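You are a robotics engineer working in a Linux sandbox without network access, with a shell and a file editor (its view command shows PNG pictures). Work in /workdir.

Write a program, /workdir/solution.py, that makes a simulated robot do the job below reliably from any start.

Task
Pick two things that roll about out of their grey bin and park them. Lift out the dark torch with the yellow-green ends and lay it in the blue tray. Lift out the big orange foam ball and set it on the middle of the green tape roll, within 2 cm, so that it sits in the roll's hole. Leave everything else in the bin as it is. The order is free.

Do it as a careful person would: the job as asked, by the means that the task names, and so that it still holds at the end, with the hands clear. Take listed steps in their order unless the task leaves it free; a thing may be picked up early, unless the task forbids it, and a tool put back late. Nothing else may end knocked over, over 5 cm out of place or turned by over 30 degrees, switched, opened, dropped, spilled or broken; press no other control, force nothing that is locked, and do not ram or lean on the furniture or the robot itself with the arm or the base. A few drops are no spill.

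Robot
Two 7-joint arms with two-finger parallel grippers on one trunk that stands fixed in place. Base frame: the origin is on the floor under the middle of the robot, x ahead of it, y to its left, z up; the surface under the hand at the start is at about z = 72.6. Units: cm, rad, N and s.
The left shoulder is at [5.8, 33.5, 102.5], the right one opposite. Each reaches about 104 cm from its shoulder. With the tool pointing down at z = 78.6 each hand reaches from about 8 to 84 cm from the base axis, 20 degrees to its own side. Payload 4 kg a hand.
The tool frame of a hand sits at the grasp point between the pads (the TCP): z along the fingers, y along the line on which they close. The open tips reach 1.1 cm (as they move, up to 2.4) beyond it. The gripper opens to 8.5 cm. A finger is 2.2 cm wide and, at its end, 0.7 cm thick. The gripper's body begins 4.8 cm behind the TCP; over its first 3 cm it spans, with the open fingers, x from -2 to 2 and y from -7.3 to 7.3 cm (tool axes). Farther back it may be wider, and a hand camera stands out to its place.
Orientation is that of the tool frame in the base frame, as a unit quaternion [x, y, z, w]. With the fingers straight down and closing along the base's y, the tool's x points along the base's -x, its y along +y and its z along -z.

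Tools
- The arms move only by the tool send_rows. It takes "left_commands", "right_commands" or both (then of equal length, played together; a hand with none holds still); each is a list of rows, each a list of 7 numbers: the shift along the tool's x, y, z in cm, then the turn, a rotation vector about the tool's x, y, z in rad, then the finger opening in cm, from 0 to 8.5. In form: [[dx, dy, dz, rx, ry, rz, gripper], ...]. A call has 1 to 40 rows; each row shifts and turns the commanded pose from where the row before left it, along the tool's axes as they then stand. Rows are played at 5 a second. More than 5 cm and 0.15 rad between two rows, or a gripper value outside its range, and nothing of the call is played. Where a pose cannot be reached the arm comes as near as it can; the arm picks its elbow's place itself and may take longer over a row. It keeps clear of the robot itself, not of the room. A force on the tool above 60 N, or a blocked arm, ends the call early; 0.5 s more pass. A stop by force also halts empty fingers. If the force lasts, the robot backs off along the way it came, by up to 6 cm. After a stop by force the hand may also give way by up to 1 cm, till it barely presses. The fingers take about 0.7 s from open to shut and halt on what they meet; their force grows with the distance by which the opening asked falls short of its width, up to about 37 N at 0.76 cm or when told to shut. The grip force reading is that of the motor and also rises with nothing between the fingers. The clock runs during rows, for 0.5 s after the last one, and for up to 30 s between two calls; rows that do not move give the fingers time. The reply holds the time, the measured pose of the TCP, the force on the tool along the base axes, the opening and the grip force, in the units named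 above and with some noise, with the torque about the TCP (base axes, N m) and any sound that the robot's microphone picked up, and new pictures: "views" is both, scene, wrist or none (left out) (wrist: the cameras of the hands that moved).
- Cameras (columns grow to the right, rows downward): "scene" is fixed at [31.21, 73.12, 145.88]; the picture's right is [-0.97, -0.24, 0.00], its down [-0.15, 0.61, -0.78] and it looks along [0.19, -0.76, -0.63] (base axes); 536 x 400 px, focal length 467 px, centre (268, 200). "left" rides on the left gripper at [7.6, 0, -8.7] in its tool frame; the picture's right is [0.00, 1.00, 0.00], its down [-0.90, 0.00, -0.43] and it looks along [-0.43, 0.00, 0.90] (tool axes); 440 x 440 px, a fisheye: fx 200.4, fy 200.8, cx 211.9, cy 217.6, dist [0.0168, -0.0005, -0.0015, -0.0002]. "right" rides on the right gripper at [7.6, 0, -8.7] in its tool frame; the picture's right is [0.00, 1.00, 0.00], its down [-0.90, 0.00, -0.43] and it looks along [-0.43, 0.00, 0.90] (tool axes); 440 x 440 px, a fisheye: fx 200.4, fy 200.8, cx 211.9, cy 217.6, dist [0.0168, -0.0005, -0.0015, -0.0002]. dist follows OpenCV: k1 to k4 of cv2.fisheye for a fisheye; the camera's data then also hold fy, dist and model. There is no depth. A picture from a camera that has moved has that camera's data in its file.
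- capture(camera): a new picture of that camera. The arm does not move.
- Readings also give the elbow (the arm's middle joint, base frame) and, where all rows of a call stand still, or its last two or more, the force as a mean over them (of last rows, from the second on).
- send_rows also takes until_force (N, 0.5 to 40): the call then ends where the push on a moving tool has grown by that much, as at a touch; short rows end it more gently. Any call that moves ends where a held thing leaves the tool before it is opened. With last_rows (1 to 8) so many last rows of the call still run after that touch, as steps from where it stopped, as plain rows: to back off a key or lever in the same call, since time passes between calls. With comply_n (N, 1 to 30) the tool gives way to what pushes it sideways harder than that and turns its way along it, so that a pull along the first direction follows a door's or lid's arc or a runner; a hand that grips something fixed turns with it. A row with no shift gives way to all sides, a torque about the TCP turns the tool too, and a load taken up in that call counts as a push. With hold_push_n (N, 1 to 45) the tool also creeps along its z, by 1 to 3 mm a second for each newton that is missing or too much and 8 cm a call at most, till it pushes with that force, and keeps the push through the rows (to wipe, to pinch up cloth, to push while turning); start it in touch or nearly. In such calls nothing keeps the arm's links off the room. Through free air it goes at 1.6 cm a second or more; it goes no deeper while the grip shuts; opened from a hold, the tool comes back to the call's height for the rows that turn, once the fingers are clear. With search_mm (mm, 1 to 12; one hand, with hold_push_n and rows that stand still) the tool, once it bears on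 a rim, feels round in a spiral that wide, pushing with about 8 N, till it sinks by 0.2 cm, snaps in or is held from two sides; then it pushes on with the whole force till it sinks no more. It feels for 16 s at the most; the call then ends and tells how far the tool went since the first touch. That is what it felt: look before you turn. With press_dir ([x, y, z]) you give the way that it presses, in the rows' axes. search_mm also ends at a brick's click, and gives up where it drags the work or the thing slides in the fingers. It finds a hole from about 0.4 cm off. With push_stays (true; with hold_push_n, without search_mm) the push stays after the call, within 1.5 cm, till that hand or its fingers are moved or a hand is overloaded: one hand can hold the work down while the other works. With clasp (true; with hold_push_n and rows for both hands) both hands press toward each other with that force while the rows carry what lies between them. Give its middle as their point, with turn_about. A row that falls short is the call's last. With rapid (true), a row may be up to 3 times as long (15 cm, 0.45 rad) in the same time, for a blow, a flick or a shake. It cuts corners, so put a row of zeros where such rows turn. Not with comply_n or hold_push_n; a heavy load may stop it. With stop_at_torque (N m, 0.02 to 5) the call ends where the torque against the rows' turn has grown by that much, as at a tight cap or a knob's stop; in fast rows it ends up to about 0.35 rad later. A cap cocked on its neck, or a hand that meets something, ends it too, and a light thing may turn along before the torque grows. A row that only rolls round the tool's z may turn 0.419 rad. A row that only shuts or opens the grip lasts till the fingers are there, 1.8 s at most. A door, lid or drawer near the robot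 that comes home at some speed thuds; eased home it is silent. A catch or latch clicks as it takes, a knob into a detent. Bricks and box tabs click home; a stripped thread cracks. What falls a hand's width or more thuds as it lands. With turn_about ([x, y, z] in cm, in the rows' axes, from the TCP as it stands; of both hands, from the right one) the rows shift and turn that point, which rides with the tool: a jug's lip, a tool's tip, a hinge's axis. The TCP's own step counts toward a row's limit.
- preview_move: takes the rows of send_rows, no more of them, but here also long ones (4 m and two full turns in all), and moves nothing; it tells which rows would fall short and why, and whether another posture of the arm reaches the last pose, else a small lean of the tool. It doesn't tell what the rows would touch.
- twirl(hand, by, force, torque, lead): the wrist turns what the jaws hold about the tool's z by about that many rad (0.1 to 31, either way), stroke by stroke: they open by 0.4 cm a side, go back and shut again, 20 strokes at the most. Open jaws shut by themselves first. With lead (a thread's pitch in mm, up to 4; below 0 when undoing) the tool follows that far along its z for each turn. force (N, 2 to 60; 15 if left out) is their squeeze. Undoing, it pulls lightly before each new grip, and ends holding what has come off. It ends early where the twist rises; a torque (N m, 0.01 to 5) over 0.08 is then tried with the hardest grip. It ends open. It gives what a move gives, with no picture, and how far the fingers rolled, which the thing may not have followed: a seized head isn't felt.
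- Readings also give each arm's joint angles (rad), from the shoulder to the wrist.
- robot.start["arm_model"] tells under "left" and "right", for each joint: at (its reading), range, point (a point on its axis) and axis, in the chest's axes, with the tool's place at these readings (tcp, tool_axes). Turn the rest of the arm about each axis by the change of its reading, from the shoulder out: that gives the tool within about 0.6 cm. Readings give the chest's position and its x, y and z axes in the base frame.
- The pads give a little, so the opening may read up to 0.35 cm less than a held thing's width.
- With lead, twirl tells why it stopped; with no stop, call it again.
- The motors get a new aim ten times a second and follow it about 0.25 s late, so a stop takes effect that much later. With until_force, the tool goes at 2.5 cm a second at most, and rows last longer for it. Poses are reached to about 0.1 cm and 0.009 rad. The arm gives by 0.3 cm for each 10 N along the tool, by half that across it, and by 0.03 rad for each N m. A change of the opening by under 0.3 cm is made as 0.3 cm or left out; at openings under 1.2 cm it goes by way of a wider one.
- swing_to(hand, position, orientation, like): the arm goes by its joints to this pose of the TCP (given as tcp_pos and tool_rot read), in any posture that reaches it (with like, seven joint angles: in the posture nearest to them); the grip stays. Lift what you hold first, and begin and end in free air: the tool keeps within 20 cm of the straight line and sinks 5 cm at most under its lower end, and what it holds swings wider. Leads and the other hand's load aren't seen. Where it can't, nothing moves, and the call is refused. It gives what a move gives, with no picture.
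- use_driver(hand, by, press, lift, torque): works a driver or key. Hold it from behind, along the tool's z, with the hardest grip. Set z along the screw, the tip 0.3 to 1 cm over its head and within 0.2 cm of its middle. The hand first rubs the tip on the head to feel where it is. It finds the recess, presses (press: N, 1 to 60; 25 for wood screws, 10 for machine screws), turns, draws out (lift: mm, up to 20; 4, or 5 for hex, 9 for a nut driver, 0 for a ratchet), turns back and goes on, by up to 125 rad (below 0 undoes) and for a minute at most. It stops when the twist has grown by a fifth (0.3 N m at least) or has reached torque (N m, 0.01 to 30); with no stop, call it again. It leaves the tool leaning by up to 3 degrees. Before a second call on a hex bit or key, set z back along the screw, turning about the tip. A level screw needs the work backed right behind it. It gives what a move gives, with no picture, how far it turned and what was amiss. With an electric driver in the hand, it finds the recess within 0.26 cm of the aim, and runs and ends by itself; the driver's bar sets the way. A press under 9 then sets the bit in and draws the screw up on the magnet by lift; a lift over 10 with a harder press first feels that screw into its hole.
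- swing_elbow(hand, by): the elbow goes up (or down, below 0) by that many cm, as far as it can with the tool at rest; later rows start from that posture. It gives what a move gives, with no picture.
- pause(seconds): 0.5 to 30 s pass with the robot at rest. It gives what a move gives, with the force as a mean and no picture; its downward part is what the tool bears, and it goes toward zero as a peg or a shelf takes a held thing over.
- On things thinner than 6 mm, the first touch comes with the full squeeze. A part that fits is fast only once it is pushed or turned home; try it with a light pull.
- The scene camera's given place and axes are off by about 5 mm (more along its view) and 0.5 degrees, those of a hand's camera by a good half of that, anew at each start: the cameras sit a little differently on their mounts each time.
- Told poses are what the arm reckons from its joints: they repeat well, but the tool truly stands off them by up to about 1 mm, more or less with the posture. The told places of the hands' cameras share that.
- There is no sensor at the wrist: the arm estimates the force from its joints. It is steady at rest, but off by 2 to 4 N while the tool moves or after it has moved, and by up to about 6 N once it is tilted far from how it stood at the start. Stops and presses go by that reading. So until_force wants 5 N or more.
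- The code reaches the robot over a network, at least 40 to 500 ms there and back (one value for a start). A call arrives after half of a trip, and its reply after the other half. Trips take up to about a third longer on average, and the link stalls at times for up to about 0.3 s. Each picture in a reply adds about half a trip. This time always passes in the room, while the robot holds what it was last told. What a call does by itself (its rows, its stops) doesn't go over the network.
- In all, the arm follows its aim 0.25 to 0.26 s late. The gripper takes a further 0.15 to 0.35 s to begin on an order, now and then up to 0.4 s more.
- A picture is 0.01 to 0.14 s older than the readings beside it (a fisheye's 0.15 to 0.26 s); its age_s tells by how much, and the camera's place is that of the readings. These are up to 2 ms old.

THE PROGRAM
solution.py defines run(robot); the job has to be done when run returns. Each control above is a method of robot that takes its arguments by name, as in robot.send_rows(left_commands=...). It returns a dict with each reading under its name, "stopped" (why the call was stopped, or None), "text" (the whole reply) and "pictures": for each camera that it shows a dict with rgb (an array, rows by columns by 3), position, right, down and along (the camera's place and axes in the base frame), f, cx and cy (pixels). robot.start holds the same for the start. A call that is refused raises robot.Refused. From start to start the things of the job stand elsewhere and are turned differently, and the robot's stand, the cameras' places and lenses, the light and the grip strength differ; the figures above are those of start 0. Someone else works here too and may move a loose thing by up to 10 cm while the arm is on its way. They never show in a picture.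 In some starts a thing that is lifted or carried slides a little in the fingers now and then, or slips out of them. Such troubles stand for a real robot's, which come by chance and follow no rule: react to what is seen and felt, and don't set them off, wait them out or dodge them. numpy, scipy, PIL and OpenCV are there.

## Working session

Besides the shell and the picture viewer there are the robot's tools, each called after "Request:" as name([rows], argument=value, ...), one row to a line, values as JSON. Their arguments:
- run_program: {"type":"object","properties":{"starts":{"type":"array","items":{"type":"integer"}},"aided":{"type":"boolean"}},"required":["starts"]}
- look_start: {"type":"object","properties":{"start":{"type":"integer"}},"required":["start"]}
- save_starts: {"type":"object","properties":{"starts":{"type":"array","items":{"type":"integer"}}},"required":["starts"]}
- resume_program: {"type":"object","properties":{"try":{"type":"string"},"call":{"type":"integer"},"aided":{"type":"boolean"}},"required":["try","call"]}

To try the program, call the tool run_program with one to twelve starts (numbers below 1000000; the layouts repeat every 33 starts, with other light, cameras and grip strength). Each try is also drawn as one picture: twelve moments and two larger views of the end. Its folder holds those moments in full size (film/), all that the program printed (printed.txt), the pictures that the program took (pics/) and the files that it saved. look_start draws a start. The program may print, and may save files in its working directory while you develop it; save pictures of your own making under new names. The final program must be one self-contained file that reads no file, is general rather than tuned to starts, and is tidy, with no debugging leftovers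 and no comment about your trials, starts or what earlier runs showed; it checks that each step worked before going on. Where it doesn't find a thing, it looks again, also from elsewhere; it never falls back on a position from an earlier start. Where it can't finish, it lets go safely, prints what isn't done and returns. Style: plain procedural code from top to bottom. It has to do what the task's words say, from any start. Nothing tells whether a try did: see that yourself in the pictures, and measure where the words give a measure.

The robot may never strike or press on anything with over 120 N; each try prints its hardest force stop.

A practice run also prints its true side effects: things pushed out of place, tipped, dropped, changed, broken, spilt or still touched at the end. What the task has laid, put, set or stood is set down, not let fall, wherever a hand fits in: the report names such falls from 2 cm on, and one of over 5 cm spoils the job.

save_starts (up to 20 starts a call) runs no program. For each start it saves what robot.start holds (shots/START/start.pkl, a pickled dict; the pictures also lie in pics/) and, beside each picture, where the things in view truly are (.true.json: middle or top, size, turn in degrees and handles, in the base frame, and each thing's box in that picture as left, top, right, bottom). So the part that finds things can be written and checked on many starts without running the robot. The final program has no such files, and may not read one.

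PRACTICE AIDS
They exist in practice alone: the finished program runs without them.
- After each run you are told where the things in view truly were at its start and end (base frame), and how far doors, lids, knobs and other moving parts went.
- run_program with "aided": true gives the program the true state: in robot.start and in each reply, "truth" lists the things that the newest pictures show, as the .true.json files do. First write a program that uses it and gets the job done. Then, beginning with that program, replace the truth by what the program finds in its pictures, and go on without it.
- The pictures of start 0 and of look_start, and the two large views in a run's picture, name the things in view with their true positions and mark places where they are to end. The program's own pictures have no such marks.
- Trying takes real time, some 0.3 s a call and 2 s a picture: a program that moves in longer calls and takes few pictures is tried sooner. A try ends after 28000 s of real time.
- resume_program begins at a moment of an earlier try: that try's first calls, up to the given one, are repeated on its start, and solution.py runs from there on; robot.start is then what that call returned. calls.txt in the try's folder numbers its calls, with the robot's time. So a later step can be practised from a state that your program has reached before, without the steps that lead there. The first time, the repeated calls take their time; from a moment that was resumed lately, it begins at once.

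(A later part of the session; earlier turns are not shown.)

```bash
cd /workdir; ls; wc -l part1.py part2.py; cat mk.sh; cat runs/015_start142/log.txt | cut -c1-220 | head -150
```

```text
__pycache__
col.py
dbg.py
dv.py
ed.py
faults.py
faults2.py
lib0.py
meas.py
mk.sh
part1.py
part1_v1.py
part1_v2.py
part2.py
part2_v1.py
part2_v2.py
pics
runs
shots
solution.py
start0
tbut.py
tcal.py
tcreep.py
tplan.py
treg.py
ttorch.py
tvis.py
  511 part1.py
  610 part2.py
 1121 total
#!/bin/bash
cd /workdir
if [ "$1" = final ]; then cat part1.py part2.py | grep -v '#DBG$' > solution.py; else cat part1.py part2.py dbg.py > solution.py; fi
python3 -m py_compile solution.py
   bin [70.79  0.59 84.5   0.    0.  ] (0.46, 0.63, 1.0)
   #0 left tray [30.3  36.25 76.    1.45  0.  ] (1.0, 0.84, 1.0) truth [31.1, 36.8, 74.0] -7.0
   #0 left torch None  truth [65.7, 18.0, 75.3] -4.0
   #0 right torch None  truth [65.7, 18.0, 75.3] -4.0
   #0 scene torch [65.97 17.68 75.3  -0.05  0.04] (1.0, 0.97, 1.0) truth [65.7, 18.0, 75.3] -4.0
   #0 right roll [34.22  4.72 73.9   0.    0.  ] (1.0, 1.0, 1.0) truth [34.4, 4.8, 72.9] 7.0
   #0 right ball [ 83.13 -15.16  76.3    0.     0.  ] (1.0, 1.0, 1.0) truth [83.6, -15.1, 76.3] 132.0
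t9 r [ 37.92 -55.   102.07   0.     0.    -0.3 ] F [-1.0, 0.5, 1.4] w 8.52 0.0
t16 l [ 57.98  17.66 103.09  -0.     0.    -0.15] F [1.2, 1.2, -1.9] w 8.52 0.1
   #1 left torch [67.2  18.03 75.3  -0.07  0.04] (1.0, 1.0, 1.0) truth [65.7, 18.0, 75.3] -4.0
   bin [70.62  0.96 84.5   0.02  0.  ] (0.48, 0.59, 1.0)
   button -0.35000000000000003 0.0044483887
   plan torch [66.57 18.08 76.18 -0.   -0.04 -0.07] cost 1.38 opening 6.0 reach 61.4
t19 l [ 57.98  17.68 103.11  -0.     0.    -0.15] F [1.2, 1.2, -1.9] w 6.03 0.1
t21 l [65.94 18.25 92.99  0.   -0.05 -0.07] F [-1.8, -1.2, 0.5] w 6.03 0.1
   #2 left torch [66.94 18.14 75.31 -0.07  0.04] (1.0, 0.89, 1.0) truth [65.7, 18.0, 75.3] -4.0
   button -0.35000000000000003 0.037263524
   plan torch [67.9  18.07 76.25 -0.   -0.04 -0.07] cost 0.35 opening 6.0 reach 62.7
t28 l [67.68 18.05 81.73 -0.   -0.03 -0.07] F [0.1, 0.0, 0.3] w 6.03 0.1
   #3 left torch [67.13 18.2  76.14 -0.07  0.02] (1.0, 1.0, 0.85) truth [65.7, 18.0, 75.3] -4.0
t32 l [68.06 18.09 77.03 -0.01 -0.04 -0.07] F [1.3, -1.1, 1.3] w 6.03 0.1
   #4 left torch [67.06 18.2  76.12 -0.07  0.02] (0.89, 0.97, 0.85) truth [65.7, 18.0, 75.3] -4.0
t35 l [68.11 18.13 77.11 -0.01 -0.04 -0.07] F [0.4, -1.5, 2.4] w 3.72 42.3
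   in hand [ 0.08  0.28  0.02  0.01 -0.  ] 0.7 0.96 pose [67.13 18.48 76.14 -0.06  0.02] truth [65.7, 18.2, 75.3] -3.0
t37 l [68.07 18.04 81.5  -0.   -0.03 -0.07] F [1.0, -0.5, -3.5] w 3.69 42.0
   in hand [0.09 0.33 0.04 0.01 0.01] 0.7 1.0 pose [67.15 18.45 80.58 -0.06  0.02] truth [65.7, 18.2, 79.7] -3.0
t40 l [67.68 18.2  89.26 -0.   -0.04 -0.07] F [0.9, 0.7, -3.9] w 3.69 41.9
FAULT drop from 12.18621584942322
t42 l [67.65 18.12 89.27 -0.   -0.04 -0.07] F [0.6, 0.7, -1.8] w 1.95 0.1 heard: thud
attempt failed
t44 l [67.5  18.15 93.02 -0.   -0.04 -0.07] F [1.0, -0.2, -2.2] w 1.95 0.1
t46 l [ 58.64  18.19 102.95   0.    -0.    -0.13] F [1.3, -0.9, -2.0] w 1.95 0.0
   #7 left torch [68.07 17.61 75.3  -0.16  0.04] (1.0, 1.0, 1.0) truth [66.6, 17.6, 75.3] -8.0
   bin [70.63  0.95 84.5   0.02  0.  ] (0.47, 0.58, 1.0)
   button -0.30000000000000004 0.010669319
   plan torch [67.44 17.7  76.18 -0.01 -0.04 -0.16] cost 1.24 opening 6.0 reach 62.3
t50 l [ 58.67  18.19 102.94   0.    -0.    -0.13] F [1.2, -0.9, -2.0] w 5.97 0.1
t52 l [66.79 17.73 92.97 -0.01 -0.04 -0.16] F [1.5, -0.1, -1.4] w 5.97 0.1
   #8 left torch [67.81 17.71 75.31 -0.15  0.04] (1.0, 0.86, 1.0) truth [66.6, 17.6, 75.3] -8.0
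   button -0.35000000000000003 0.034120966
   plan torch [68.76 17.56 76.25 -0.01 -0.04 -0.15] cost 0.22 opening 6.0 reach 63.6
t59 l [68.52 17.59 81.74 -0.01 -0.04 -0.16] F [0.6, 0.2, 1.0] w 5.97 0.0
   #9 left torch [68.01 17.73 76.16 -0.15  0.02] (1.0, 1.0, 0.85) truth [66.6, 17.6, 75.3] -8.0
t63 l [69.06 17.62 77.09 -0.   -0.04 -0.15] F [0.0, -0.8, 0.3] w 5.97 0.1
   #10 left torch [67.88 17.71 76.09 -0.15  0.02] (0.89, 0.97, 0.85) truth [66.6, 17.6, 75.3] -8.0
t66 l [68.98 17.66 77.18 -0.   -0.04 -0.15] F [0.1, -1.5, 1.7] w 3.69 42.9
   in hand [ 0.06  0.36  0.08 -0.01 -0.  ] 0.65 1.0 pose [67.96 18.18 76.18 -0.15  0.02] truth [66.6, 18.0, 75.3] -9.0
t69 l [68.99 17.56 81.52 -0.01 -0.03 -0.16] F [1.1, -0.9, -4.0] w 3.69 41.9
   in hand [ 0.09  0.38  0.   -0.01  0.01] 0.65 1.0 pose [68.   18.11 80.53 -0.17  0.02] truth [66.5, 17.9, 79.7] -9.0
t71 l [68.39 17.64 92.99 -0.   -0.04 -0.16] F [0.7, -1.0, -2.2] w 3.69 43.1
   in hand [ 0.01  0.32  0.02 -0.   -0.  ] 0.65 1.0 pose [67.35 18.13 92.01 -0.16  0.02] truth [65.9, 18.0, 91.1] -9.0
   plan tray [30.57 37.31 75.6   0.08  0.14  1.46] cost 0.72 opening 6.0 reach 29.2
t76 l [32.99 35.77 92.99  0.07  0.15  1.46] F [2.5, 0.0, -2.4] w 3.63 41.0
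   in hand [-0.53 -0.37  0.23 -0.03 -0.04] 0.51 1.0 pose [32.19 34.34 92.23  1.43 -0.01] truth [32.4, 33.4, 91.2] 83.0
   #14 left tray [31.48 37.86 76.    1.45  0.  ] (0.77, 0.65, 1.0) truth [31.1, 36.8, 74.0] -7.0
   plan tray [31.77 39.31 75.51  0.12  0.14  1.45] cost 0.89 opening 6.0 reach 30.3
t83 l [32.68 38.63 81.88  0.12  0.13  1.45] F [1.7, 1.1, -1.2] w 3.63 41.1
   in hand [-0.5  -0.04  0.03 -0.03 -0.03] 0.51 1.0 pose [31.88 37.15 80.99  1.43  0.02] truth [32.1, 36.3, 80.0] 83.0
   #15 left tray [31.7  37.93 76.    1.46  0.  ] (0.61, 0.68, 1.0) truth [31.1, 36.8, 74.0] -7.0
t88 l [32.26 39.28 77.09  0.12  0.13  1.45] F [1.5, 1.1, -2.3] w 3.63 41.5 stopped in row 18 (left hand): the force on the tool changed by as much as was asked; the commanded pose now lies on the row's line, as far along
   move left to [32.02 39.47 74.73  0.12  0.14  1.45] miss [ 0.24 -0.19  2.36  0.   -0.    0.  ]
   touch at 1.555106937370553
   in hand [-0.67 -0.1   0.01 -0.05 -0.03] 0.51 1.0 pose [31.28 37.64 76.15  1.41 -0.02] truth [31.7, 37.0, 75.2] 83.0
   #16 left tray [31.88 37.95 76.    1.45  0.  ] (0.57, 0.72, 1.0) truth [31.1, 36.8, 74.0] -7.0
t92 l [34.47 37.47 93.05  0.11  0.14  1.45] F [0.2, 0.2, -4.0] w 3.63 41.6
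   plan tray [32.06 39.58 75.72  0.17  0.13  1.45] cost 0.49 opening 6.0 reach 30.4
t98 l [32.89 38.5  82.06  0.17  0.13  1.45] F [0.0, 0.6, -0.4] w 3.63 41.4
   in hand [-0.46  0.23  0.2  -0.04  0.03] 0.51 1.0 pose [32.08 37.08 81.14  1.41  0.07] truth [32.3, 36.3, 80.1] 82.0
   #17 left tray [31.68 37.9  76.    1.45  0.  ] (0.61, 0.71, 1.0) truth [31.1, 36.8, 74.0] -7.0
t103 l [32.27 39.07 77.52  0.17  0.13  1.45] F [-0.9, -0.2, -2.1] w 3.63 41.1 stopped in row 17 (left hand): the force on the tool changed by as much as was asked; the commanded pose now lies on the row's line, as far al
   move left to [31.99 39.38 74.81  0.17  0.13  1.45] miss [ 0.28 -0.31  2.71  0.   -0.   -0.  ]
   touch at 1.9081535477751572
   in hand [-0.66 -0.11 -0.01 -0.04 -0.05] 0.54 1.0 pose [31.29 37.48 76.52  1.41  0.03] truth [31.7, 36.9, 75.5] 82.0
   #18 left tray [31.88 37.95 76.    1.45  0.  ] (0.59, 0.7, 1.0) truth [31.1, 36.8, 74.0] -7.0
t106 l [34.34 36.41 93.02  0.17  0.13  1.45] F [-0.3, -0.1, -4.4] w 3.63 41.1
   plan tray [32.03 39.55 75.71  0.17  0.13  1.45] cost 0.52 opening 6.0 reach 30.3
t112 l [32.79 38.45 82.    0.17  0.13  1.45] F [1.1, 0.0, -2.4] w 3.63 41.7
   in hand [-0.45  0.22  0.14 -0.04  0.03] 0.51 1.0 pose [31.99 37.02 81.05  1.41  0.06] truth [32.2, 36.2, 80.0] 82.0
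   #19 left tray [31.69 37.88 76.    1.45  0.  ] (0.61, 0.71, 1.0) truth [31.1, 36.8, 74.0] -7.0
t117 l [32.34 39.02 77.6   0.17  0.12  1.45] F [0.4, 0.4, -2.1] w 3.6 41.3 stopped in row 17 (left hand): the force on the tool changed by as much as was asked; the commanded pose now lies on the row's line, as far along
   move left to [32.01 39.36 74.86  0.17  0.13  1.45] miss [ 0.33 -0.34  2.74 -0.   -0.01  0.  ]
   touch at 1.939228770177067
   in hand [-0.59 -0.26 -0.04 -0.04 -0.01] 0.49 1.0 pose [31.43 37.28 76.52  1.41  0.06] truth [31.8, 36.6, 75.6] 82.0
   #20 left tray [31.88 37.91 76.    1.45  0.  ] (0.59, 0.7, 1.0) truth [31.1, 36.7, 74.0] -7.0
t121 l [34.34 36.18 92.99  0.18  0.13  1.45] F [-0.5, 0.9, -2.9] w 3.6 41.3
   plan tray [32.37 39.63 75.7   0.16  0.11  1.28] cost 0.47 opening 6.0 reach 29.9
t127 l [33.1  38.57 82.03  0.16  0.1   1.27] F [1.3, -0.1, -1.3] w 3.6 41.2
   in hand [-0.41  0.23  0.17 -0.03  0.01] 0.49 1.0 pose [32.01 37.06 81.11  1.24  0.05] truth [32.1, 36.2, 80.1] 72.0
   #21 left tray [31.82 37.89 76.    1.46  0.  ] (0.61, 0.74, 1.0) truth [31.1, 36.7, 74.0] -7.0
t132 l [32.62 39.32 77.33  0.16  0.1   1.27] F [0.7, 0.8, -1.5] w 3.6 41.2 stopped in row 17 (left hand): the force on the tool changed by as much as was asked; the commanded pose now lies on the row's line, as far along
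   move left to [32.46 39.54 74.81  0.16  0.11  1.28] miss [ 0.16 -0.22  2.52 -0.   -0.   -0.  ]
   touch at 1.7244098048086443
   in hand [-0.67 -0.01 -0.03 -0.05 -0.04] 0.49 1.0 pose [31.31 37.67 76.31  1.23  0.02] truth [31.6, 37.0, 75.4] 72.0
   #22 left tray [31.95 37.92 76.    1.45  0.  ] (0.57, 0.75, 1.0) truth [31.1, 36.7, 74.0] -7.0
t135 l [34.37 36.62 92.97  0.17  0.11  1.27] F [-0.2, 0.1, -3.6] w 3.6 41.6
attempt failed
t139 l [68.39 17.77 93.05 -0.   -0.04 -0.15] F [0.1, -0.7, -3.1] w 3.6 41.4
t145 l [68.79 17.55 81.55 -0.   -0.04 -0.15] F [0.3, -0.1, -1.6] w 3.6 41.3
t150 l [69.   17.59 77.14 -0.01 -0.03 -0.16] F [0.7, -1.2, 0.9] w 3.6 41.4 stopped in row 21 (left hand): the force on the tool changed by as much as was asked; the commanded pose now lies on the row's line, as far along
   move left to [68.96 17.58 76.9  -0.01 -0.04 -0.15] miss [ 0.04  0.01  0.24 -0.    0.01 -0.01]
t152 l [68.99 17.6  77.13 -0.01 -0.03 -0.16] F [-0.1, -1.0, 1.0] w 6.09 0.1
t154 l [68.88 17.62 82.16 -0.01 -0.03 -0.16] F [0.8, -1.0, -2.8] w 6.09 0.0
t156 l [68.42 17.71 92.96 -0.01 -0.03 -0.16] F [1.3, 0.2, -2.3] w 6.09 0.1
t158 l [ 58.92  17.99 103.    -0.    -0.    -0.14] F [1.5, -0.8, -2.0] w 6.09 0.1
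   #23 left torch [67.76 17.79 75.3  -0.17  0.04] (1.0, 0.95, 1.0) truth [66.3, 17.7, 75.3] -9.0
   bin [70.62  0.95 84.5   0.02  0.  ] (0.47, 0.61, 1.0)
   button -0.4 0.011316253
   plan torch [67.14 17.9  76.18 -0.01 -0.04 -0.17] cost 1.30 opening 6.0 reach 61.9
t162 l [66.48 18.02 92.96 -0.   -0.03 -0.17] F [0.3, -1.1, -0.7] w 6.09 0.0
   #24 left torch [67.53 17.82 75.31 -0.17  0.04] (1.0, 0.86, 1.0) truth [66.3, 17.7, 75.3] -9.0
   button -0.35000000000000003 0.038554035
   plan torch [68.48 17.66 76.25 -0.01 -0.04 -0.17] cost 0.22 opening 6.0 reach 63.4
t169 l [68.37 17.67 81.79 -0.01 -0.04 -0.17] F [0.7, 0.1, 0.1] w 6.09 0.1
   #25 left torch [67.69 17.82 76.13 -0.17  0.02] (1.0, 1.0, 0.85) truth [66.3, 17.7, 75.3] -9.0
t173 l [68.59 17.64 77.02 -0.01 -0.04 -0.17] F [0.7, -0.2, 0.3] w 6.09 0.0
   #26 left torch [67.64 17.87 76.12 -0.17  0.02] (0.89, 0.97, 0.85) truth [66.3, 17.7, 75.3] -9.0
t176 l [68.64 17.6  77.15 -0.01 -0.04 -0.18] F [0.1, -2.4, 1.8] w 3.69 41.9
   in hand [ 0.09  0.32  0.   -0.    0.  ] 0.7 0.96 pose [67.72 18.11 76.13 -0.18  0.02] truth [66.3, 18.0, 75.3] -10.0
t179 l [68.64 17.72 81.45 -0.01 -0.03 -0.17] F [0.6, -0.7, -3.4] w 3.69 41.5
   in hand [ 0.08  0.38  0.1  -0.01 -0.01] 0.65 1.0 pose [67.72 18.26 80.53 -0.18  0.  ] truth [66.3, 18.1, 79.6] -10.0
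t182 l [68.02 17.74 93.01 -0.01 -0.03 -0.17] F [1.0, -0.1, -4.1] w 3.69 42.1
   in hand [ 0.06  0.32 -0.04 -0.    0.  ] 0.68 1.0 pose [67.1  18.23 92.06 -0.17  0.01] truth [65.7, 18.1, 91.2] -10.0
   plan tray [32.23 38.77 75.57  0.11  0.12  1.28] cost 0.58 opening 6.0 reach 30.4
t186 l [34.52 36.94 92.77  0.11  0.12  1.28] F [1.1, -0.5, -2.1] w 3.69 42.0
   move left to [34.42 36.88 93.    0.11  0.12  1.28] miss [ 0.1   0.06 -0.23  0.   -0.01 -0.  ]
   in hand [-0.51 -0.31  0.14 -0.01 -0.06] 0.51 1.0 pose [33.61 35.76 91.93  1.26 -0.01] truth [33.6, 34.8, 90.9] 73.0
   #30 left tray [31.54 37.78 76.    1.45  0.  ] (0.73, 0.71, 1.0) truth [31.1, 36.7, 74.0] -7.0
   plan tray [32.06 39.03 75.56  0.16  0.11  1.27] cost 0.83 opening 6.0 reach 29.7
t193 l [32.72 38.01 81.96  0.15  0.11  1.27] F [2.0, 0.1, -1.7] w 3.69 42.4
   in hand [-0.35  0.09  0.05 -0.02  0.  ] 0.51 1.0 pose [31.84 36.85 81.05  1.26  0.04] truth [31.8, 35.9, 80.0] 72.0
   #31 left tray [31.77 37.86 76.    1.45  0.  ] (0.64, 0.69, 1.0) truth [31.1, 36.7, 74.0] -7.0
t198 l [32.44 38.85 77.28  0.16  0.11  1.28] F [-0.4, -0.6, -0.8] w 3.69 42.0 stopped in row 17 (left hand): the force on the tool changed by as much as was asked; the commanded pose now lies on the row's line, as far al
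   move left to [32.3  39.12 74.77  0.16  0.11  1.27] miss [ 0.14 -0.27  2.51  0.   -0.    0.  ]
   touch at 1.7068823650810003
   in hand [-0.65  0.03 -0.02 -0.04 -0.04] 0.54 1.0 pose [31.27 37.62 76.29  1.23  0.01] truth [31.5, 36.8, 75.3] 73.0
   #32 left tray [31.93 37.89 76.    1.45  0.  ] (0.59, 0.76, 1.0) truth [31.1, 36.7, 74.0] -7.0
t202 l [34.24 36.27 92.99  0.16  0.11  1.27] F [-0.4, 0.1, -4.0] w 3.63 41.8
   plan tray [32.1  39.31 75.72  0.17  0.13  1.45] cost 0.49 opening 6.0 reach 30.4
t208 l [32.87 38.26 82.07  0.17  0.13  1.45] F [0.5, -0.6, -1.5] w 3.63 41.7
   in hand [-0.49 -0.12  0.15 -0.04  0.03] 0.51 1.0 pose [32.04 36.69 81.1   1.42  0.07] truth [32.3, 35.9, 80.1] 82.0
   #33 left tray [31.64 37.8  76.    1.45  0.  ] (0.61, 0.68, 1.0) truth [31.1, 36.7, 74.0] -7.0
t213 l [32.25 39.1  77.49  0.16  0.13  1.45] F [0.8, -0.7, -0.7] w 3.63 40.9 stopped in row 18 (left hand): the force on the tool changed by as much as was asked; the commanded pose now lies on the row's line, as far alo
   move left to [31.98 39.42 74.86  0.17  0.13  1.45] miss [ 0.27 -0.32  2.63 -0.   -0.    0.  ]
   touch at 1.829435074173972
   in hand [-0.64 -0.06  0.   -0.05 -0.02] 0.49 1.0 pose [31.27 37.41 76.45  1.4   0.05] truth [31.7, 36.7, 75.5] 82.0
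   #34 left tray [31.85 37.82 76.    1.45  0.  ] (0.57, 0.72, 1.0) truth [31.0, 36.6, 74.0] -7.0
t216 l [34.28 36.56 93.    0.16  0.13  1.45] F [0.4, 0.2, -3.5] w 3.63 41.6
   plan tray [32.31 39.48 75.7   0.17  0.11  1.27] cost 0.49 opening 6.0 reach 29.8
t223 l [32.92 38.35 82.06  0.17  0.11  1.28] F [0.3, -0.5, -1.6] w 3.63 41.2
   in hand [-0.4   0.31  0.17 -0.04  0.02] 0.51 1.0 pose [31.85 36.97 81.14  1.24  0.05] truth [31.9, 36.1, 80.1] 72.0
```

```bash
cd /workdir; cat part1.py
```

```text
"""Lay the torch in the blue tray and set the foam ball on the green tape roll.

Lengths are in cm and angles in rad. The pose of a thing is [x, y, z, yaw, pitch].
The pose of a hand is [x, y, z, lean about x, lean about y, yaw]; with all three
angles at zero the fingers point down and the hand's camera is on the far side.
"""
from types import SimpleNamespace

import cv2
import numpy as np
from scipy.ndimage import map_coordinates
from scipy.optimize import least_squares
from scipy.spatial.transform import Rotation

HANDS = ("left", "right")
SIDE = {"left": 1.0, "right": -1.0}

# Sizes of the furniture and of the things.
TABLE_Z = 72.0
BIN = SimpleNamespace(floor=np.array([21.5, 21.5]), rim=np.array([27.2, 27.2]), low=73.0, top=84.5)
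TRAY = SimpleNamespace(floor=np.array([11.5, 9.0]), rim=np.array([12.4, 9.85]), low=72.3, top=76.0)
BALL_R = 3.3
ROLL_R, ROLL_CORE_R, ROLL_HOLE_R, ROLL_TOP = 3.1, 2.05, 1.65, 73.9
SEAT_Z = ROLL_TOP + np.sqrt(BALL_R ** 2 - ROLL_HOLE_R ** 2)
TORCH_RISE, TORCH_PITCH, TORCH_END = 2.3, 0.04, 6.8
# The torch as pairs of a place along its axis and a radius: its bulk, and the edges of its yellow-green parts.
TORCH_BODY = np.array([[-7.0, 1.7], [-6.0, 2.1], [-4.5, 1.9], [-3.0, 1.9], [-1.5, 1.9], [0.0, 1.9],
                       [1.5, 1.9], [3.0, 2.0], [5.0, 2.7], [6.2, 2.9]])
TORCH_SEAMS = [(-5.0, 1.92), (3.58, 1.98), (6.3, 2.68)]
TORCH_FLANKS = [(-6.6, 2.05), (-6.3, 2.05), (-6.0, 2.05), (-5.7, 2.05), (4.3, 2.38), (4.9, 2.6), (5.5, 2.62), (6.0, 2.62)]
BUTTON_AT, BUTTON_R, BUTTON_OUT = 2.0, 0.62, 2.0
BALANCE_AT, BEHIND_BUTTON_AT = 1.0, -0.6  # the two places along the torch at which it may be gripped
CLUTTER_HEIGHT = 5.5
LEVEL = {"ball": 76.0, "torch": 75.8, "roll": ROLL_TOP, "tray": TRAY.top, "bin": BIN.top}  # where each outline lies
EDGE_PIXELS = {"ball": 1.3, "torch": 1.9, "roll": 1.3, "tray": 2.5, "bin": 2.5}  # how far its colour may end from it

# How each thing is handled.
GOAL = {"torch": "tray", "ball": "roll"}
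WHERE = {"torch": "in the blue tray", "ball": "in the hole of the green tape roll"}
OPENINGS = {"torch": (6.0, 5.2, 4.6), "ball": (8.5, 7.7, 7.0)}  # the narrower ones are for tight places
SHUT = {"torch": 2.0, "ball": 4.0}  # the opening asked in a grip
GRIPPED = {"torch": 3.6, "ball": 4.6}  # the opening that results
STAND_OFF = {"torch": 5.5, "ball": 5.5, "tray": 6.5, "roll": 6.0}  # from here the last look is taken
SAFE_Z = 93.0  # from this height on, a hand and its load clear the bin's rim
WRIST_BACK = 31.0  # from the TCP back to the wrist joint

# How far a fit may stray from its guess, for each part of a pose.
LYING = np.array([8, 8, 0.05, 0.5, 0.005])
PROPPED = np.array([8, 8, 2.0, 0.5, 0.3])
HELD = np.array([2, 2, 2, 0.3, 0.5])

# The stretch of the table that is searched, as a grid.
CELL = 0.5
GRID = np.stack(np.meshgrid(np.arange(10, 112, CELL), np.arange(-70, 70, CELL), indexing="ij"), -1)


# ---------------------------------------------------------------- geometry

def unit(v):
    return v / (np.linalg.norm(v, axis=-1, keepdims=True) + 1e-9)


def wrap(angle):
    return (angle + np.pi) % (2 * np.pi) - np.pi


def grid_of(*axes):
    return np.stack(np.meshgrid(*axes, indexing="ij"), -1).reshape(-1, len(axes))


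def flat_offset(points, pose):
    """Where points lie along and across a thing, seen from above."""
    c, s = np.cos(pose[3]), np.sin(pose[3])
    return (points[..., :2] - pose[:2]) @ np.array([[c, -s], [s, c]])


def within(points, pose, half):
    return (np.abs(flat_offset(points, pose)) < half).all(-1)


def torch_axis(pose):
    """Direction from the torch's tail to its head."""
    return np.array([np.cos(pose[3]) * np.cos(pose[4]), np.sin(pose[3]) * np.cos(pose[4]), np.sin(pose[4])])


def thing_spheres(kind, pose):
    """The ball or the torch as rows of [x, y, z, radius]."""
    if kind == "ball":
        return np.array([[*pose[:3], BALL_R]])
    return np.column_stack([pose[:3] + TORCH_BODY[:, :1] * torch_axis(pose), TORCH_BODY[:, 1]])


def finger_spheres(opening):
    """Fingers, linkage and palm in the tool frame, as rows of [x, y, z, radius]."""
    knuckle_y = opening / 2 + 0.75
    swing = np.arccos((knuckle_y - 1.32) / 5.75)
    knuckle = np.array([knuckle_y, -7.75 + 5.75 * np.sin(swing)])
    crank = np.array([3.06, -8.35]) + 3.17 * np.array([np.cos(swing - 0.99), np.sin(swing - 0.99)])
    outer = knuckle + [1.75, -0.65]
    links = [(knuckle + [-0.4, 4.1], knuckle + [-0.3, 1.5], 0.75, 0.38, 4),
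             (knuckle + [0.0, 1.5], knuckle, 0.75, 0.65, 2),
             (knuckle + [0.8, 0.0], outer, 0.75, 0.6, 2),
             (outer, crank, 0.8, 0.65, 4),
             (knuckle, np.array([1.32, -7.75]), 1.35, 0.65, 5)]
    rows = [[x, side * y, z, radius]
            for start, end, half_width, radius, count in links
            for y, z in np.linspace(start, end, count)
            for x in (-half_width, half_width) for side in (-1, 1)]
    return np.array(rows + [[0.0, y, -7.2, 2.2] for y in (-2.0, 0.0, 2.0)])


def hand_spheres(opening):
    """The whole hand: fingers, wrist, cable box, camera and the module over the camera."""
    wrist = [[0.0, 0.0, z, 4.2] for z in np.arange(-12.0, -32.0, -3.0)]
    box = [[-5.7, y, z, 1.0] for y in (-1.6, 0.0, 1.6) for z in (-7.6, -9.5, -11.4)]
    camera = [[8.2, 0.0, -9.9, 2.4]] + [[6.5, y, -15.0, 1.9] for y in (-3.2, 0.0, 3.2)]
    return np.vstack([finger_spheres(opening), wrist, box, camera])


def ground(job, point):
    """Height of what lies under a point: the bin's floor, the tray's floor or the table."""
    if within(point, job.seen["bin"], BIN.floor + 0.5):
        return BIN.low
    if "tray" in job.seen and within(point, job.seen["tray"], TRAY.floor):
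        return TRAY.low
    return TABLE_Z


# ---------------------------------------------------------------- pictures

def project(view, points):
    """Pixels at which points appear, and whether they lie in the camera's field."""
    local = (points - view["position"]) @ np.array([view["right"], view["down"], view["along"]]).T
    spread = np.hypot(local[..., 0], local[..., 1]) + 1e-9
    angle = np.arctan2(spread, local[..., 2])
    if view.get("model") == "fisheye":
        reach = angle * np.polyval([*view["dist"][::-1], 1.0], np.minimum(angle, 1.6) ** 2)
    else:
        reach = np.tan(np.minimum(angle, 1.4))
    u = view["cx"] + view["f"] * local[..., 0] * reach / spread
    v = view["cy"] + view.get("fy", view["f"]) * local[..., 1] * reach / spread
    rows, columns = view["rgb"].shape[:2]
    return np.stack([u, v], -1), (angle < 1.09) & (u > 1) & (v > 1) & (u < columns - 2) & (v < rows - 2)


def sample(image, pixels):
    return map_coordinates(image, [pixels[..., 1], pixels[..., 0]], order=1, mode="nearest", output=np.float32)


def silhouette(view, spheres, margin):
    """Mask of the pixels that some spheres cover."""
    mask = np.zeros(view["rgb"].shape[:2], np.uint8)
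    for *centre, radius in spheres:
        if np.linalg.norm(centre - view["position"]) > radius + margin:
            pixels, _ = project(view, sphere_outline(np.array(centre), radius + margin, view["position"], 16))
            cv2.fillPoly(mask, [np.round(pixels).astype(np.int32)], 1)
    return mask


def table_colour(picture):
    """The table's colour in a picture that shows the strip in front of the robot."""
    strip = np.stack(np.meshgrid(np.arange(22.0, 46.0), np.arange(-60.0, 80.0), [TABLE_Z]), -1).reshape(-1, 3)
    pixels, inside = project(picture, strip)
    smooth = cv2.GaussianBlur(picture["rgb"], (0, 0), 1.5).astype(np.float32)
    colours = smooth[pixels[inside, 1].astype(int), pixels[inside, 0].astype(int)]
    if len(colours) < 50:
        colours = smooth[::4, ::4].reshape(-1, 3)
    pale = colours[(colours.min(1) > 0.68 * colours.max(1)) & (colours.max(1) < 251)]
    if len(pale) < 20:
        return np.array([200.0, 200.0, 185.0], np.float32)
    return np.median(pale[pale[:, 1] >= np.percentile(pale[:, 1], 60)], 0)


def mount_error(job, hand, picture):
    """How far a hand's camera sits off its told place, in tool axes, from where the open pads appear."""
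    pose, half = hand_pose(job, hand), job.reading[hand + "_width"] / 2
    edges = [([-1.1, 0, -2.2], [-1.1, 0, 0.5], [-1, -1, 0]), ([-0.6, 0, 1.1], [0.6, 0, 1.1], [0, -1, 1]),
             ([1.1, 0.15, 1.1], [1.1, 0.5, 1.1], [1, 0, 1])]
    pairs = np.array([[(point + gap * np.array(outward) + [0, half, 0]) * [1, side, 1] for gap in (-0.07, 0.07)]
                      for start, end, outward in edges for point in np.linspace(start, end, 6) for side in (-1, 1)])
    light = np.log(cv2.GaussianBlur(picture["rgb"].max(-1).astype(np.float32), (0, 0), 0.7) + 25)
    best = np.zeros(3)
    for step in (0.12, 0.03):
        steps = np.arange(-9, 10) * step
        shifts = best + np.stack(np.meshgrid(steps, steps, steps), -1).reshape(-1, 3)
        pixels, _ = project(picture, pose[:3] + (pairs - shifts[:, None, None]) @ tool_axes(pose).T)
        contrast = np.tanh(1.5 * np.diff(sample(light, pixels))).mean((1, 2))
        best = shifts[contrast.argmax()]
    return best * [1, 1, 0.75] if contrast.max() > 0.4 else np.zeros(3)


def make_view(job, camera, picture):
    """Sort a picture's pixels by colour, with the table as white, and mark what the hand hides."""
    view = dict(picture, camera=camera)
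    colour = cv2.GaussianBlur(picture["rgb"].astype(np.float32), (0, 0), 0.8) / job.white[camera]
    hue, saturation, value = cv2.split(cv2.cvtColor(colour, cv2.COLOR_RGB2HSV))
    hue = np.where(hue > 300, hue - 360, hue)
    chroma = saturation * value
    soft = cv2.GaussianBlur(colour, (0, 0), 1.2) + 0.01
    coolness = np.log(soft[..., 2] / soft[..., 0])
    view["hue"], view["saturation"], view["value"] = hue, saturation, value
    view["masks"] = {
        "ball": (hue > -12) & (hue < 30) & (saturation > 0.27) & (chroma > 0.12),
        "torch": (hue > 48) & (hue < 95) & (saturation > 0.13) & (chroma > 0.065),
        "roll": (hue > 85) & (hue < 170) & (saturation > 0.19) & (chroma > 0.06),
        "tray": (hue > 200) & (hue < 240) & (saturation > 0.31) & (chroma > 0.1),
        "bin": (coolness > 0.06) & (coolness < 0.3) & (value > 0.2) & (value < 0.95),
    }
    view["hidden"] = np.zeros(value.shape, np.uint8)
    if camera in HANDS:
        pose = hand_pose(job, camera)
        view["position"] = picture["position"] + tool_axes(pose) @ job.mount[camera]
        fingers = to_base(pose, finger_spheres(job.reading[camera + "_width"]))
        view["hidden"] = cv2.morphologyEx(silhouette(view, fingers, 0.3), cv2.MORPH_CLOSE, np.ones((9, 9)))
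    return view


def hiding(view, kind, pose):
    """A view in which what the ball or the torch covers counts as hidden."""
    return dict(view, hidden=view["hidden"] | silhouette(view, thing_spheres(kind, pose), 0.3))


def in_sight(job, view, points, kind):
    """Pixels of points, and whether nothing known stands between them and the camera."""
    pixels, clear = project(view, points)
    clear &= sample(view["hidden"], pixels) < 0.5
    if kind != "bin":
        eye = view["position"]
        share = np.clip((BIN.top - points[..., 2:]) / np.maximum(eye[2] - points[..., 2:], 1e-3), 0, 1)
        crossing = points + share * (eye - points)
        in_bin = wall_distance(points, job.seen["bin"], BIN) < 0
        over_bin = wall_distance(crossing, job.seen["bin"], BIN) < 0
        clear &= (in_bin == over_bin) | (points[..., 2] > BIN.top)
    return pixels, clear


def wall_distance(points, pose, box):
    """How far points lie outside the planes of a bin's or a tray's sloping walls."""
    slope = (box.rim - box.floor) / (box.top - box.low)
    half = box.floor + slope * (points[..., 2:] - box.low)
    return ((np.abs(flat_offset(points, pose)) - half) / np.hypot(1, slope)).max(-1)


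# ---------------------------------------------------------------- finding things

def sphere_outline(centre, radius, eye, count=40):
    distance = max(np.linalg.norm(centre - eye), radius + 0.1)
    ahead = unit(centre - eye)
    across = unit(np.cross(ahead, [0.3, 1.0, 0.01]))
    turn = np.linspace(0, 2 * np.pi, count, endpoint=False)[:, None]
    ring = np.cos(turn) * across + np.sin(turn) * np.cross(ahead, across)
    return centre - ahead * radius ** 2 / distance + ring * radius * np.sqrt(1 - (radius / distance) ** 2)


def torch_outline(pose, eye):
    """Edges of the yellow-green tail cap and head band."""
    axis = torch_axis(pose)
    across = np.cross(axis, eye - pose[:3])
    distance, across = max(np.linalg.norm(across), 3.0), unit(across)
    facing = np.cross(across, axis)
    seams = [(s, r, turn) for s, r in TORCH_SEAMS for turn in np.linspace(-1.0, 1.0, 7)]
    flanks = [(s, r, side * np.arccos(r / distance)) for s, r in TORCH_FLANKS for side in (-1, 1)]
    s, r, turn = np.array(seams + flanks).T[:, :, None]
    return pose[:3] + s * axis + r * (np.cos(turn) * facing + np.sin(turn) * across)


def roll_outline(pose, eye):
    """Inner edge of the green top, and the outer edge of the top or, where the side shows, of the foot."""
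    turn = np.linspace(0, 2 * np.pi, 28, endpoint=False)
    ring = np.column_stack([np.cos(turn), np.sin(turn), 0 * turn])
    outer = pose[:3] + ROLL_R * ring
    outer[ring @ (eye - pose[:3]) > ROLL_R, 2] -= ROLL_TOP - TABLE_Z
    return np.vstack([pose[:3] + ROLL_CORE_R * ring, outer])


def box_outline(pose, eye, box, with_foot):
    """The four sides of a rim; with_foot puts the foot in its place where the outer wall shows."""
    sides = []
    for quarter in range(4):
        turn = pose[3] + quarter * np.pi / 2
        out, along = np.array([np.cos(turn), np.sin(turn), 0]), np.array([-np.sin(turn), np.cos(turn), 0])
        steps = np.linspace(-0.8, 0.8, 14)[:, None]
        rim = pose[:3] + out * box.rim[quarter % 2] + steps * along * box.rim[1 - quarter % 2]
        drop = out * (box.floor - box.rim)[quarter % 2] + [0, 0, TABLE_Z - box.top]
        sides.append(rim + drop if with_foot and np.cross(along, -drop) @ (eye - rim[0]) > 0 else rim)
    return np.vstack(sides)


def outline(kind, pose, view):
    """Points at which a thing's colour ends in a view. A gripped ball is squashed to the view's "ball axes"."""
    eye = view["position"]
    if kind == "ball":
        axes = view.get("ball axes", BALL_R * np.eye(3))
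        return pose[:3] + sphere_outline(np.zeros(3), 1.0, np.linalg.solve(axes, eye - pose[:3])) @ axes.T
    if kind == "torch":
        return torch_outline(pose, eye)
    if kind == "roll":
        return roll_outline(pose, eye)
    return box_outline(pose, eye, TRAY if kind == "tray" else BIN, kind == "tray")


def stencil(kind, yaw):
    """Cells round a thing's middle that have its colour from above, and cells that do not."""
    size = {"ball": 6, "roll": 5, "torch": 12, "tray": 20, "bin": 42}[kind]
    steps = np.arange(-size, size + CELL / 2, CELL)
    offset = flat_offset(np.stack(np.meshgrid(steps, steps, indexing="ij"), -1), np.array([0, 0, 0, yaw]))
    along, across, radius = offset[..., 0], np.abs(offset[..., 1]), np.linalg.norm(offset, axis=-1)
    if kind == "ball":
        return radius < 3.1, (radius > 4.4) & (radius < 5.6)
    if kind == "roll":
        return (radius > 2.1) & (radius < 3.1), (radius < 1.7) | ((radius > 4.0) & (radius < 4.7))
    if kind == "torch":
        tail = (along > -7.6) & (along < -5.1) & (across < 1.8)
        head = (along > 3.6) & (along < 6.4) & (across < 2.5)
        barrel = (along > -3.5) & (along < 2.0)
        return tail | head, (np.abs(along) < 10) & (across < 5) & (barrel | (across > 3.7) | (along > 8.3))
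    beyond = (np.abs(offset) - (TRAY if kind == "tray" else BIN).rim).max(-1)
    return (beyond < 0) & (beyond > -4), (beyond > 0) & (beyond < 2.5)


def rough_places(job, views, kind):
    """The likeliest few poses of a thing, from its colour laid flat on the grid."""
    height = LEVEL[kind]
    yaws = {"torch": np.arange(-180, 180, 10), "tray": np.arange(-90, 90, 6), "bin": np.arange(-45, 45, 3)}.get(kind, [0])
    points = np.dstack([GRID, np.full(GRID.shape[:2], height)])
    coloured, known = np.zeros((2, *GRID.shape[:2]), np.float32)
    for view in views:
        pixels, clear = in_sight(job, view, points, kind)
        coloured += clear * sample(view["masks"][kind].astype(np.uint8), pixels) / len(views)
        known += clear / len(views)
    scores = []
    for yaw in np.radians(yaws):
        yes, no = (cells.astype(np.float32) for cells in stencil(kind, yaw))
        gain = cv2.filter2D(2 * coloured - known, -1, yes, borderType=cv2.BORDER_CONSTANT)
        loss = cv2.filter2D(coloured, -1, no, borderType=cv2.BORDER_CONSTANT)
        scores.append((gain - loss) / yes.sum())
    best, best_yaw = np.max(scores, 0), np.radians(yaws)[np.argmax(scores, 0)]
    places = []
    while len(places) < 3 and best.max() > 0.03:
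        cell = np.unravel_index(best.argmax(), best.shape)
        places.append(np.array([*GRID[cell], height, best_yaw[cell], 0.0]))
        best[np.linalg.norm(GRID - GRID[cell], axis=-1) < 4] = 0
    return places


def edge_distance(view, kind):
    """Signed distance in pixels from the edge of a thing's colour."""
    if kind + " edge" not in view:
        mask = cv2.medianBlur(view["masks"][kind].astype(np.uint8), 3)
        outside = cv2.distanceTransform(1 - mask, cv2.DIST_L2, 5)
        inside = cv2.distanceTransform(mask, cv2.DIST_L2, 5)
        view[kind + " edge"] = cv2.GaussianBlur(np.where(mask, 0.5 - inside, outside - 0.5).clip(-60, 60), (0, 0), 0.7)
    return view[kind + " edge"]


def fit_outline(job, views, kind, guess, leeway):
    """Lay a thing's outline on the edges of its colour, keeping within about leeway of the guess.

    Returns the pose, the share of the outline that is in sight and the share of that which lies on an edge.
    """
    def misses(pose):
        return np.concatenate([sample(edge_distance(view, kind), project(view, outline(kind, pose, view))[0])
                               for view in views])

    def shown(pose):
        return np.concatenate([in_sight(job, view, outline(kind, pose, view), kind)[1] for view in views])

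    def residuals(change, used):
        return np.concatenate([misses(guess + change) * used, change / leeway])

    def slopes(change, used):
        steps = np.diag([0.03, 0.03, 0.03, 0.003, 0.003])
        here = residuals(change, used)
        return np.column_stack([(residuals(change + step, used) - here) / step.sum() for step in steps])

    change = np.zeros(5)
    for softness in (4.0, 1.0):
        used = shown(guess + change)
        change = least_squares(residuals, change, slopes, args=(used,), loss=soft_on(len(used), softness),
                               x_scale=[1, 1, 1, 0.1, 0.1], max_nfev=12, xtol=1e-3).x
    pose = guess + change
    used = shown(pose)
    pixels_per_cm = views[-1]["f"] / np.linalg.norm(pose[:3] - views[-1]["position"])
    tolerance = max(EDGE_PIXELS[kind], 0.18 * pixels_per_cm)
    return pose, used.mean(), (used & (np.abs(misses(pose)) < tolerance)).sum() / max(used.sum(), 1)


def soft_on(count, softness):
    """A loss for least_squares that discounts outliers among the first count residuals."""
    def loss(squares):
        scaled = 1 + squares[:count] / softness ** 2
        rho = np.array([squares, np.ones_like(squares), np.zeros_like(squares)])
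        rho[0, :count], rho[1, :count] = softness ** 2 * np.log(scaled), 1 / scaled
        return rho
    return loss


def resting_pose(job, kind, pose):
    """The pose at which a thing would lie on the ground under it."""
    if kind == "ball":
        seated = "roll" in job.seen and np.linalg.norm(pose[:2] - job.seen["roll"][:2]) < 2.0
        return np.array([*pose[:2], SEAT_Z if seated else ground(job, pose) + BALL_R, 0.0, 0.0])
    if kind == "torch":
        return np.array([*pose[:2], ground(job, pose) + TORCH_RISE, pose[3], TORCH_PITCH])
    return np.array([*pose[:2], LEVEL[kind], pose[3], 0.0])


def rise_of(job, kind, pose):
    """How far a thing's underside is above the ground."""
    rise = pose[2] - resting_pose(job, kind, pose)[2]
    if kind == "torch":
        tilt = pose[4] - TORCH_PITCH
        rise += TORCH_RISE * (1 - abs(np.cos(tilt))) - TORCH_END * abs(np.sin(tilt))
    return rise


def is_plausible(job, view, kind, pose, shown):
    """Tell a thing from others of like colour and shape. One end of the torch counts only where it is expected."""
    if kind == "ball":
        disc = silhouette(view, thing_spheres(kind, pose), -0.8) > view["hidden"]
        return disc.any() and view["masks"][kind][disc].mean() > 0.7 and np.median(view["hue"][disc]) > 5.5
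    if kind == "torch":
        expected = kind in job.seen and np.linalg.norm(pose[:3] - job.seen[kind][:3]) < 3.0
        pixels, clear = in_sight(job, view, thing_spheres(kind, pose)[3:7, :3], kind)
        dark = not clear.any() or np.median(sample(view["value"], pixels[clear])) < 0.55
        return dark and (expected or shown > 0.6)
    return kind == "bin" or wall_distance(pose[:3], job.seen["bin"], BIN) > 0


def detect(job, views, kind, least_shown=0.3):
    """Pose of a thing in some views of it, or None. The place where it was last seen is tried first.

    A thing is taken to lie on the ground; only if that fits badly may the ball or the torch lie on something else.
    """
    best, best_score, eye = None, 0.0, views[-1]["position"]
    known = [job.seen[kind]] if kind in job.seen else []
    for rank, guess in enumerate(known + rough_places(job, views, kind)):
        tries = [(resting_pose(job, kind, guess), LYING, 1.0)] + [(guess, PROPPED, 0.85)] * (kind in GOAL)
        for start, leeway, weight in tries:
            pose, shown, support = fit_outline(job, views, kind, start, leeway)
            rise = rise_of(job, kind, pose)
            if rise < -1.0 or shown < least_shown or support < (0.5 if kind == "bin" else 0.65):
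                continue
            if rise < 0.5:
                pose[:3] -= rise * (eye - pose[:3]) / (eye[2] - pose[2])
            score = weight * support * shown ** 0.25 * (1.0 if rank == 0 else 0.9)
            if score > best_score and is_plausible(job, views[-1], kind, pose, shown):
                best, best_score = pose, score
                job.debug = (float(round(shown, 2)), float(round(support, 2)), weight)  #DBG
            if support > 0.8:
                break
        if best_score > 0.8:
            break
    return best


def button_direction(job, view):
    """Direction from the torch's axis to its button, which shows as a dark ring on the barrel, or None."""
    pose = job.seen["torch"]
    axis = torch_axis(pose)
    side = unit(np.cross([0, 0, 1.0], axis))
    up = np.cross(axis, side)
    along, roll = grid_of(BUTTON_AT + np.linspace(-0.3, 0.3, 7), np.linspace(-0.8, 0.8, 33)).T
    circle = np.outer(BUTTON_R + np.array([-0.3, 0.0, 0.3]), np.exp(2j * np.pi * np.arange(20) / 20))[..., None]
    angle = roll + circle.imag / BUTTON_OUT
    outward = np.cos(angle)[..., None] * up + np.sin(angle)[..., None] * side
    rings = pose[:3] + (along + circle.real)[..., None] * axis + BUTTON_OUT * outward
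    pixels, clear = in_sight(job, view, rings, "torch")
    inner, rim, outer = sample(np.log(cv2.GaussianBlur(view["rgb"].mean(-1), (0, 0), 0.6) + 5), pixels)
    darkness = np.clip(np.minimum(inner, outer) - rim, -0.03, 0.1).mean(0) * clear.all((0, 1))
    best = roll[darkness.argmax()]
    dbg("   button", best, darkness.max())  #DBG
    return np.cos(best) * up + np.sin(best) * side if darkness.max() > 0.012 else None


# ---------------------------------------------------------------- moving a hand

def tool_axes(pose):
    """Rotation matrix of one hand pose, or of many."""
    lean = np.concatenate([pose[..., 3:5], 0 * pose[..., :1]], -1)
    yaw = np.concatenate([0 * pose[..., :2], pose[..., 5:]], -1)
    return (Rotation.from_rotvec(lean) * Rotation.from_rotvec(yaw)).as_matrix() * [1, -1, -1]


def pose_from(position, axes, near_yaw):
    """Hand pose for a position and a rotation matrix, or for many, with the yaw nearest to near_yaw."""
    finger = axes[..., 2]
    lean = unit(np.cross([0, 0, -1.0], finger)) * np.arccos(np.clip(-finger[..., 2:], -1, 1))
    upright = Rotation.from_rotvec(-lean).apply(axes[..., 0])
    yaw = near_yaw + wrap(np.arctan2(upright[..., 1], upright[..., 0]) - near_yaw)
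    return np.concatenate([position, lean[..., :2], yaw[..., None]], -1)


def bearing(job, hand, point):
    """Direction from a hand's shoulder to a point."""
    offset = point[..., :2] - job.shoulder[hand][:2]
    return np.arctan2(offset[..., 1], offset[..., 0])


def hand_pose(job, hand):
    """A hand's measured pose. Its yaw is unwound by the last joint, which cannot turn right round."""
    position = np.array(job.reading[hand + "_tcp_pos"])
    twist = -SIDE[hand] * job.reading[hand + "_joint angles"][6]
    return pose_from(position, Rotation.from_quat(job.reading[hand + "_tool_rot"]).as_matrix(),
                     bearing(job, hand, position) + twist)


def to_base(pose, spheres):
    """Spheres of the tool frame, placed at one hand pose or at many."""
    centres = pose[..., None, :3] + spheres[:, :3] @ np.swapaxes(tool_axes(pose), -1, -2)
    return np.concatenate([centres, np.broadcast_to(spheres[:, 3:], (*centres.shape[:-1], 1))], -1)
```

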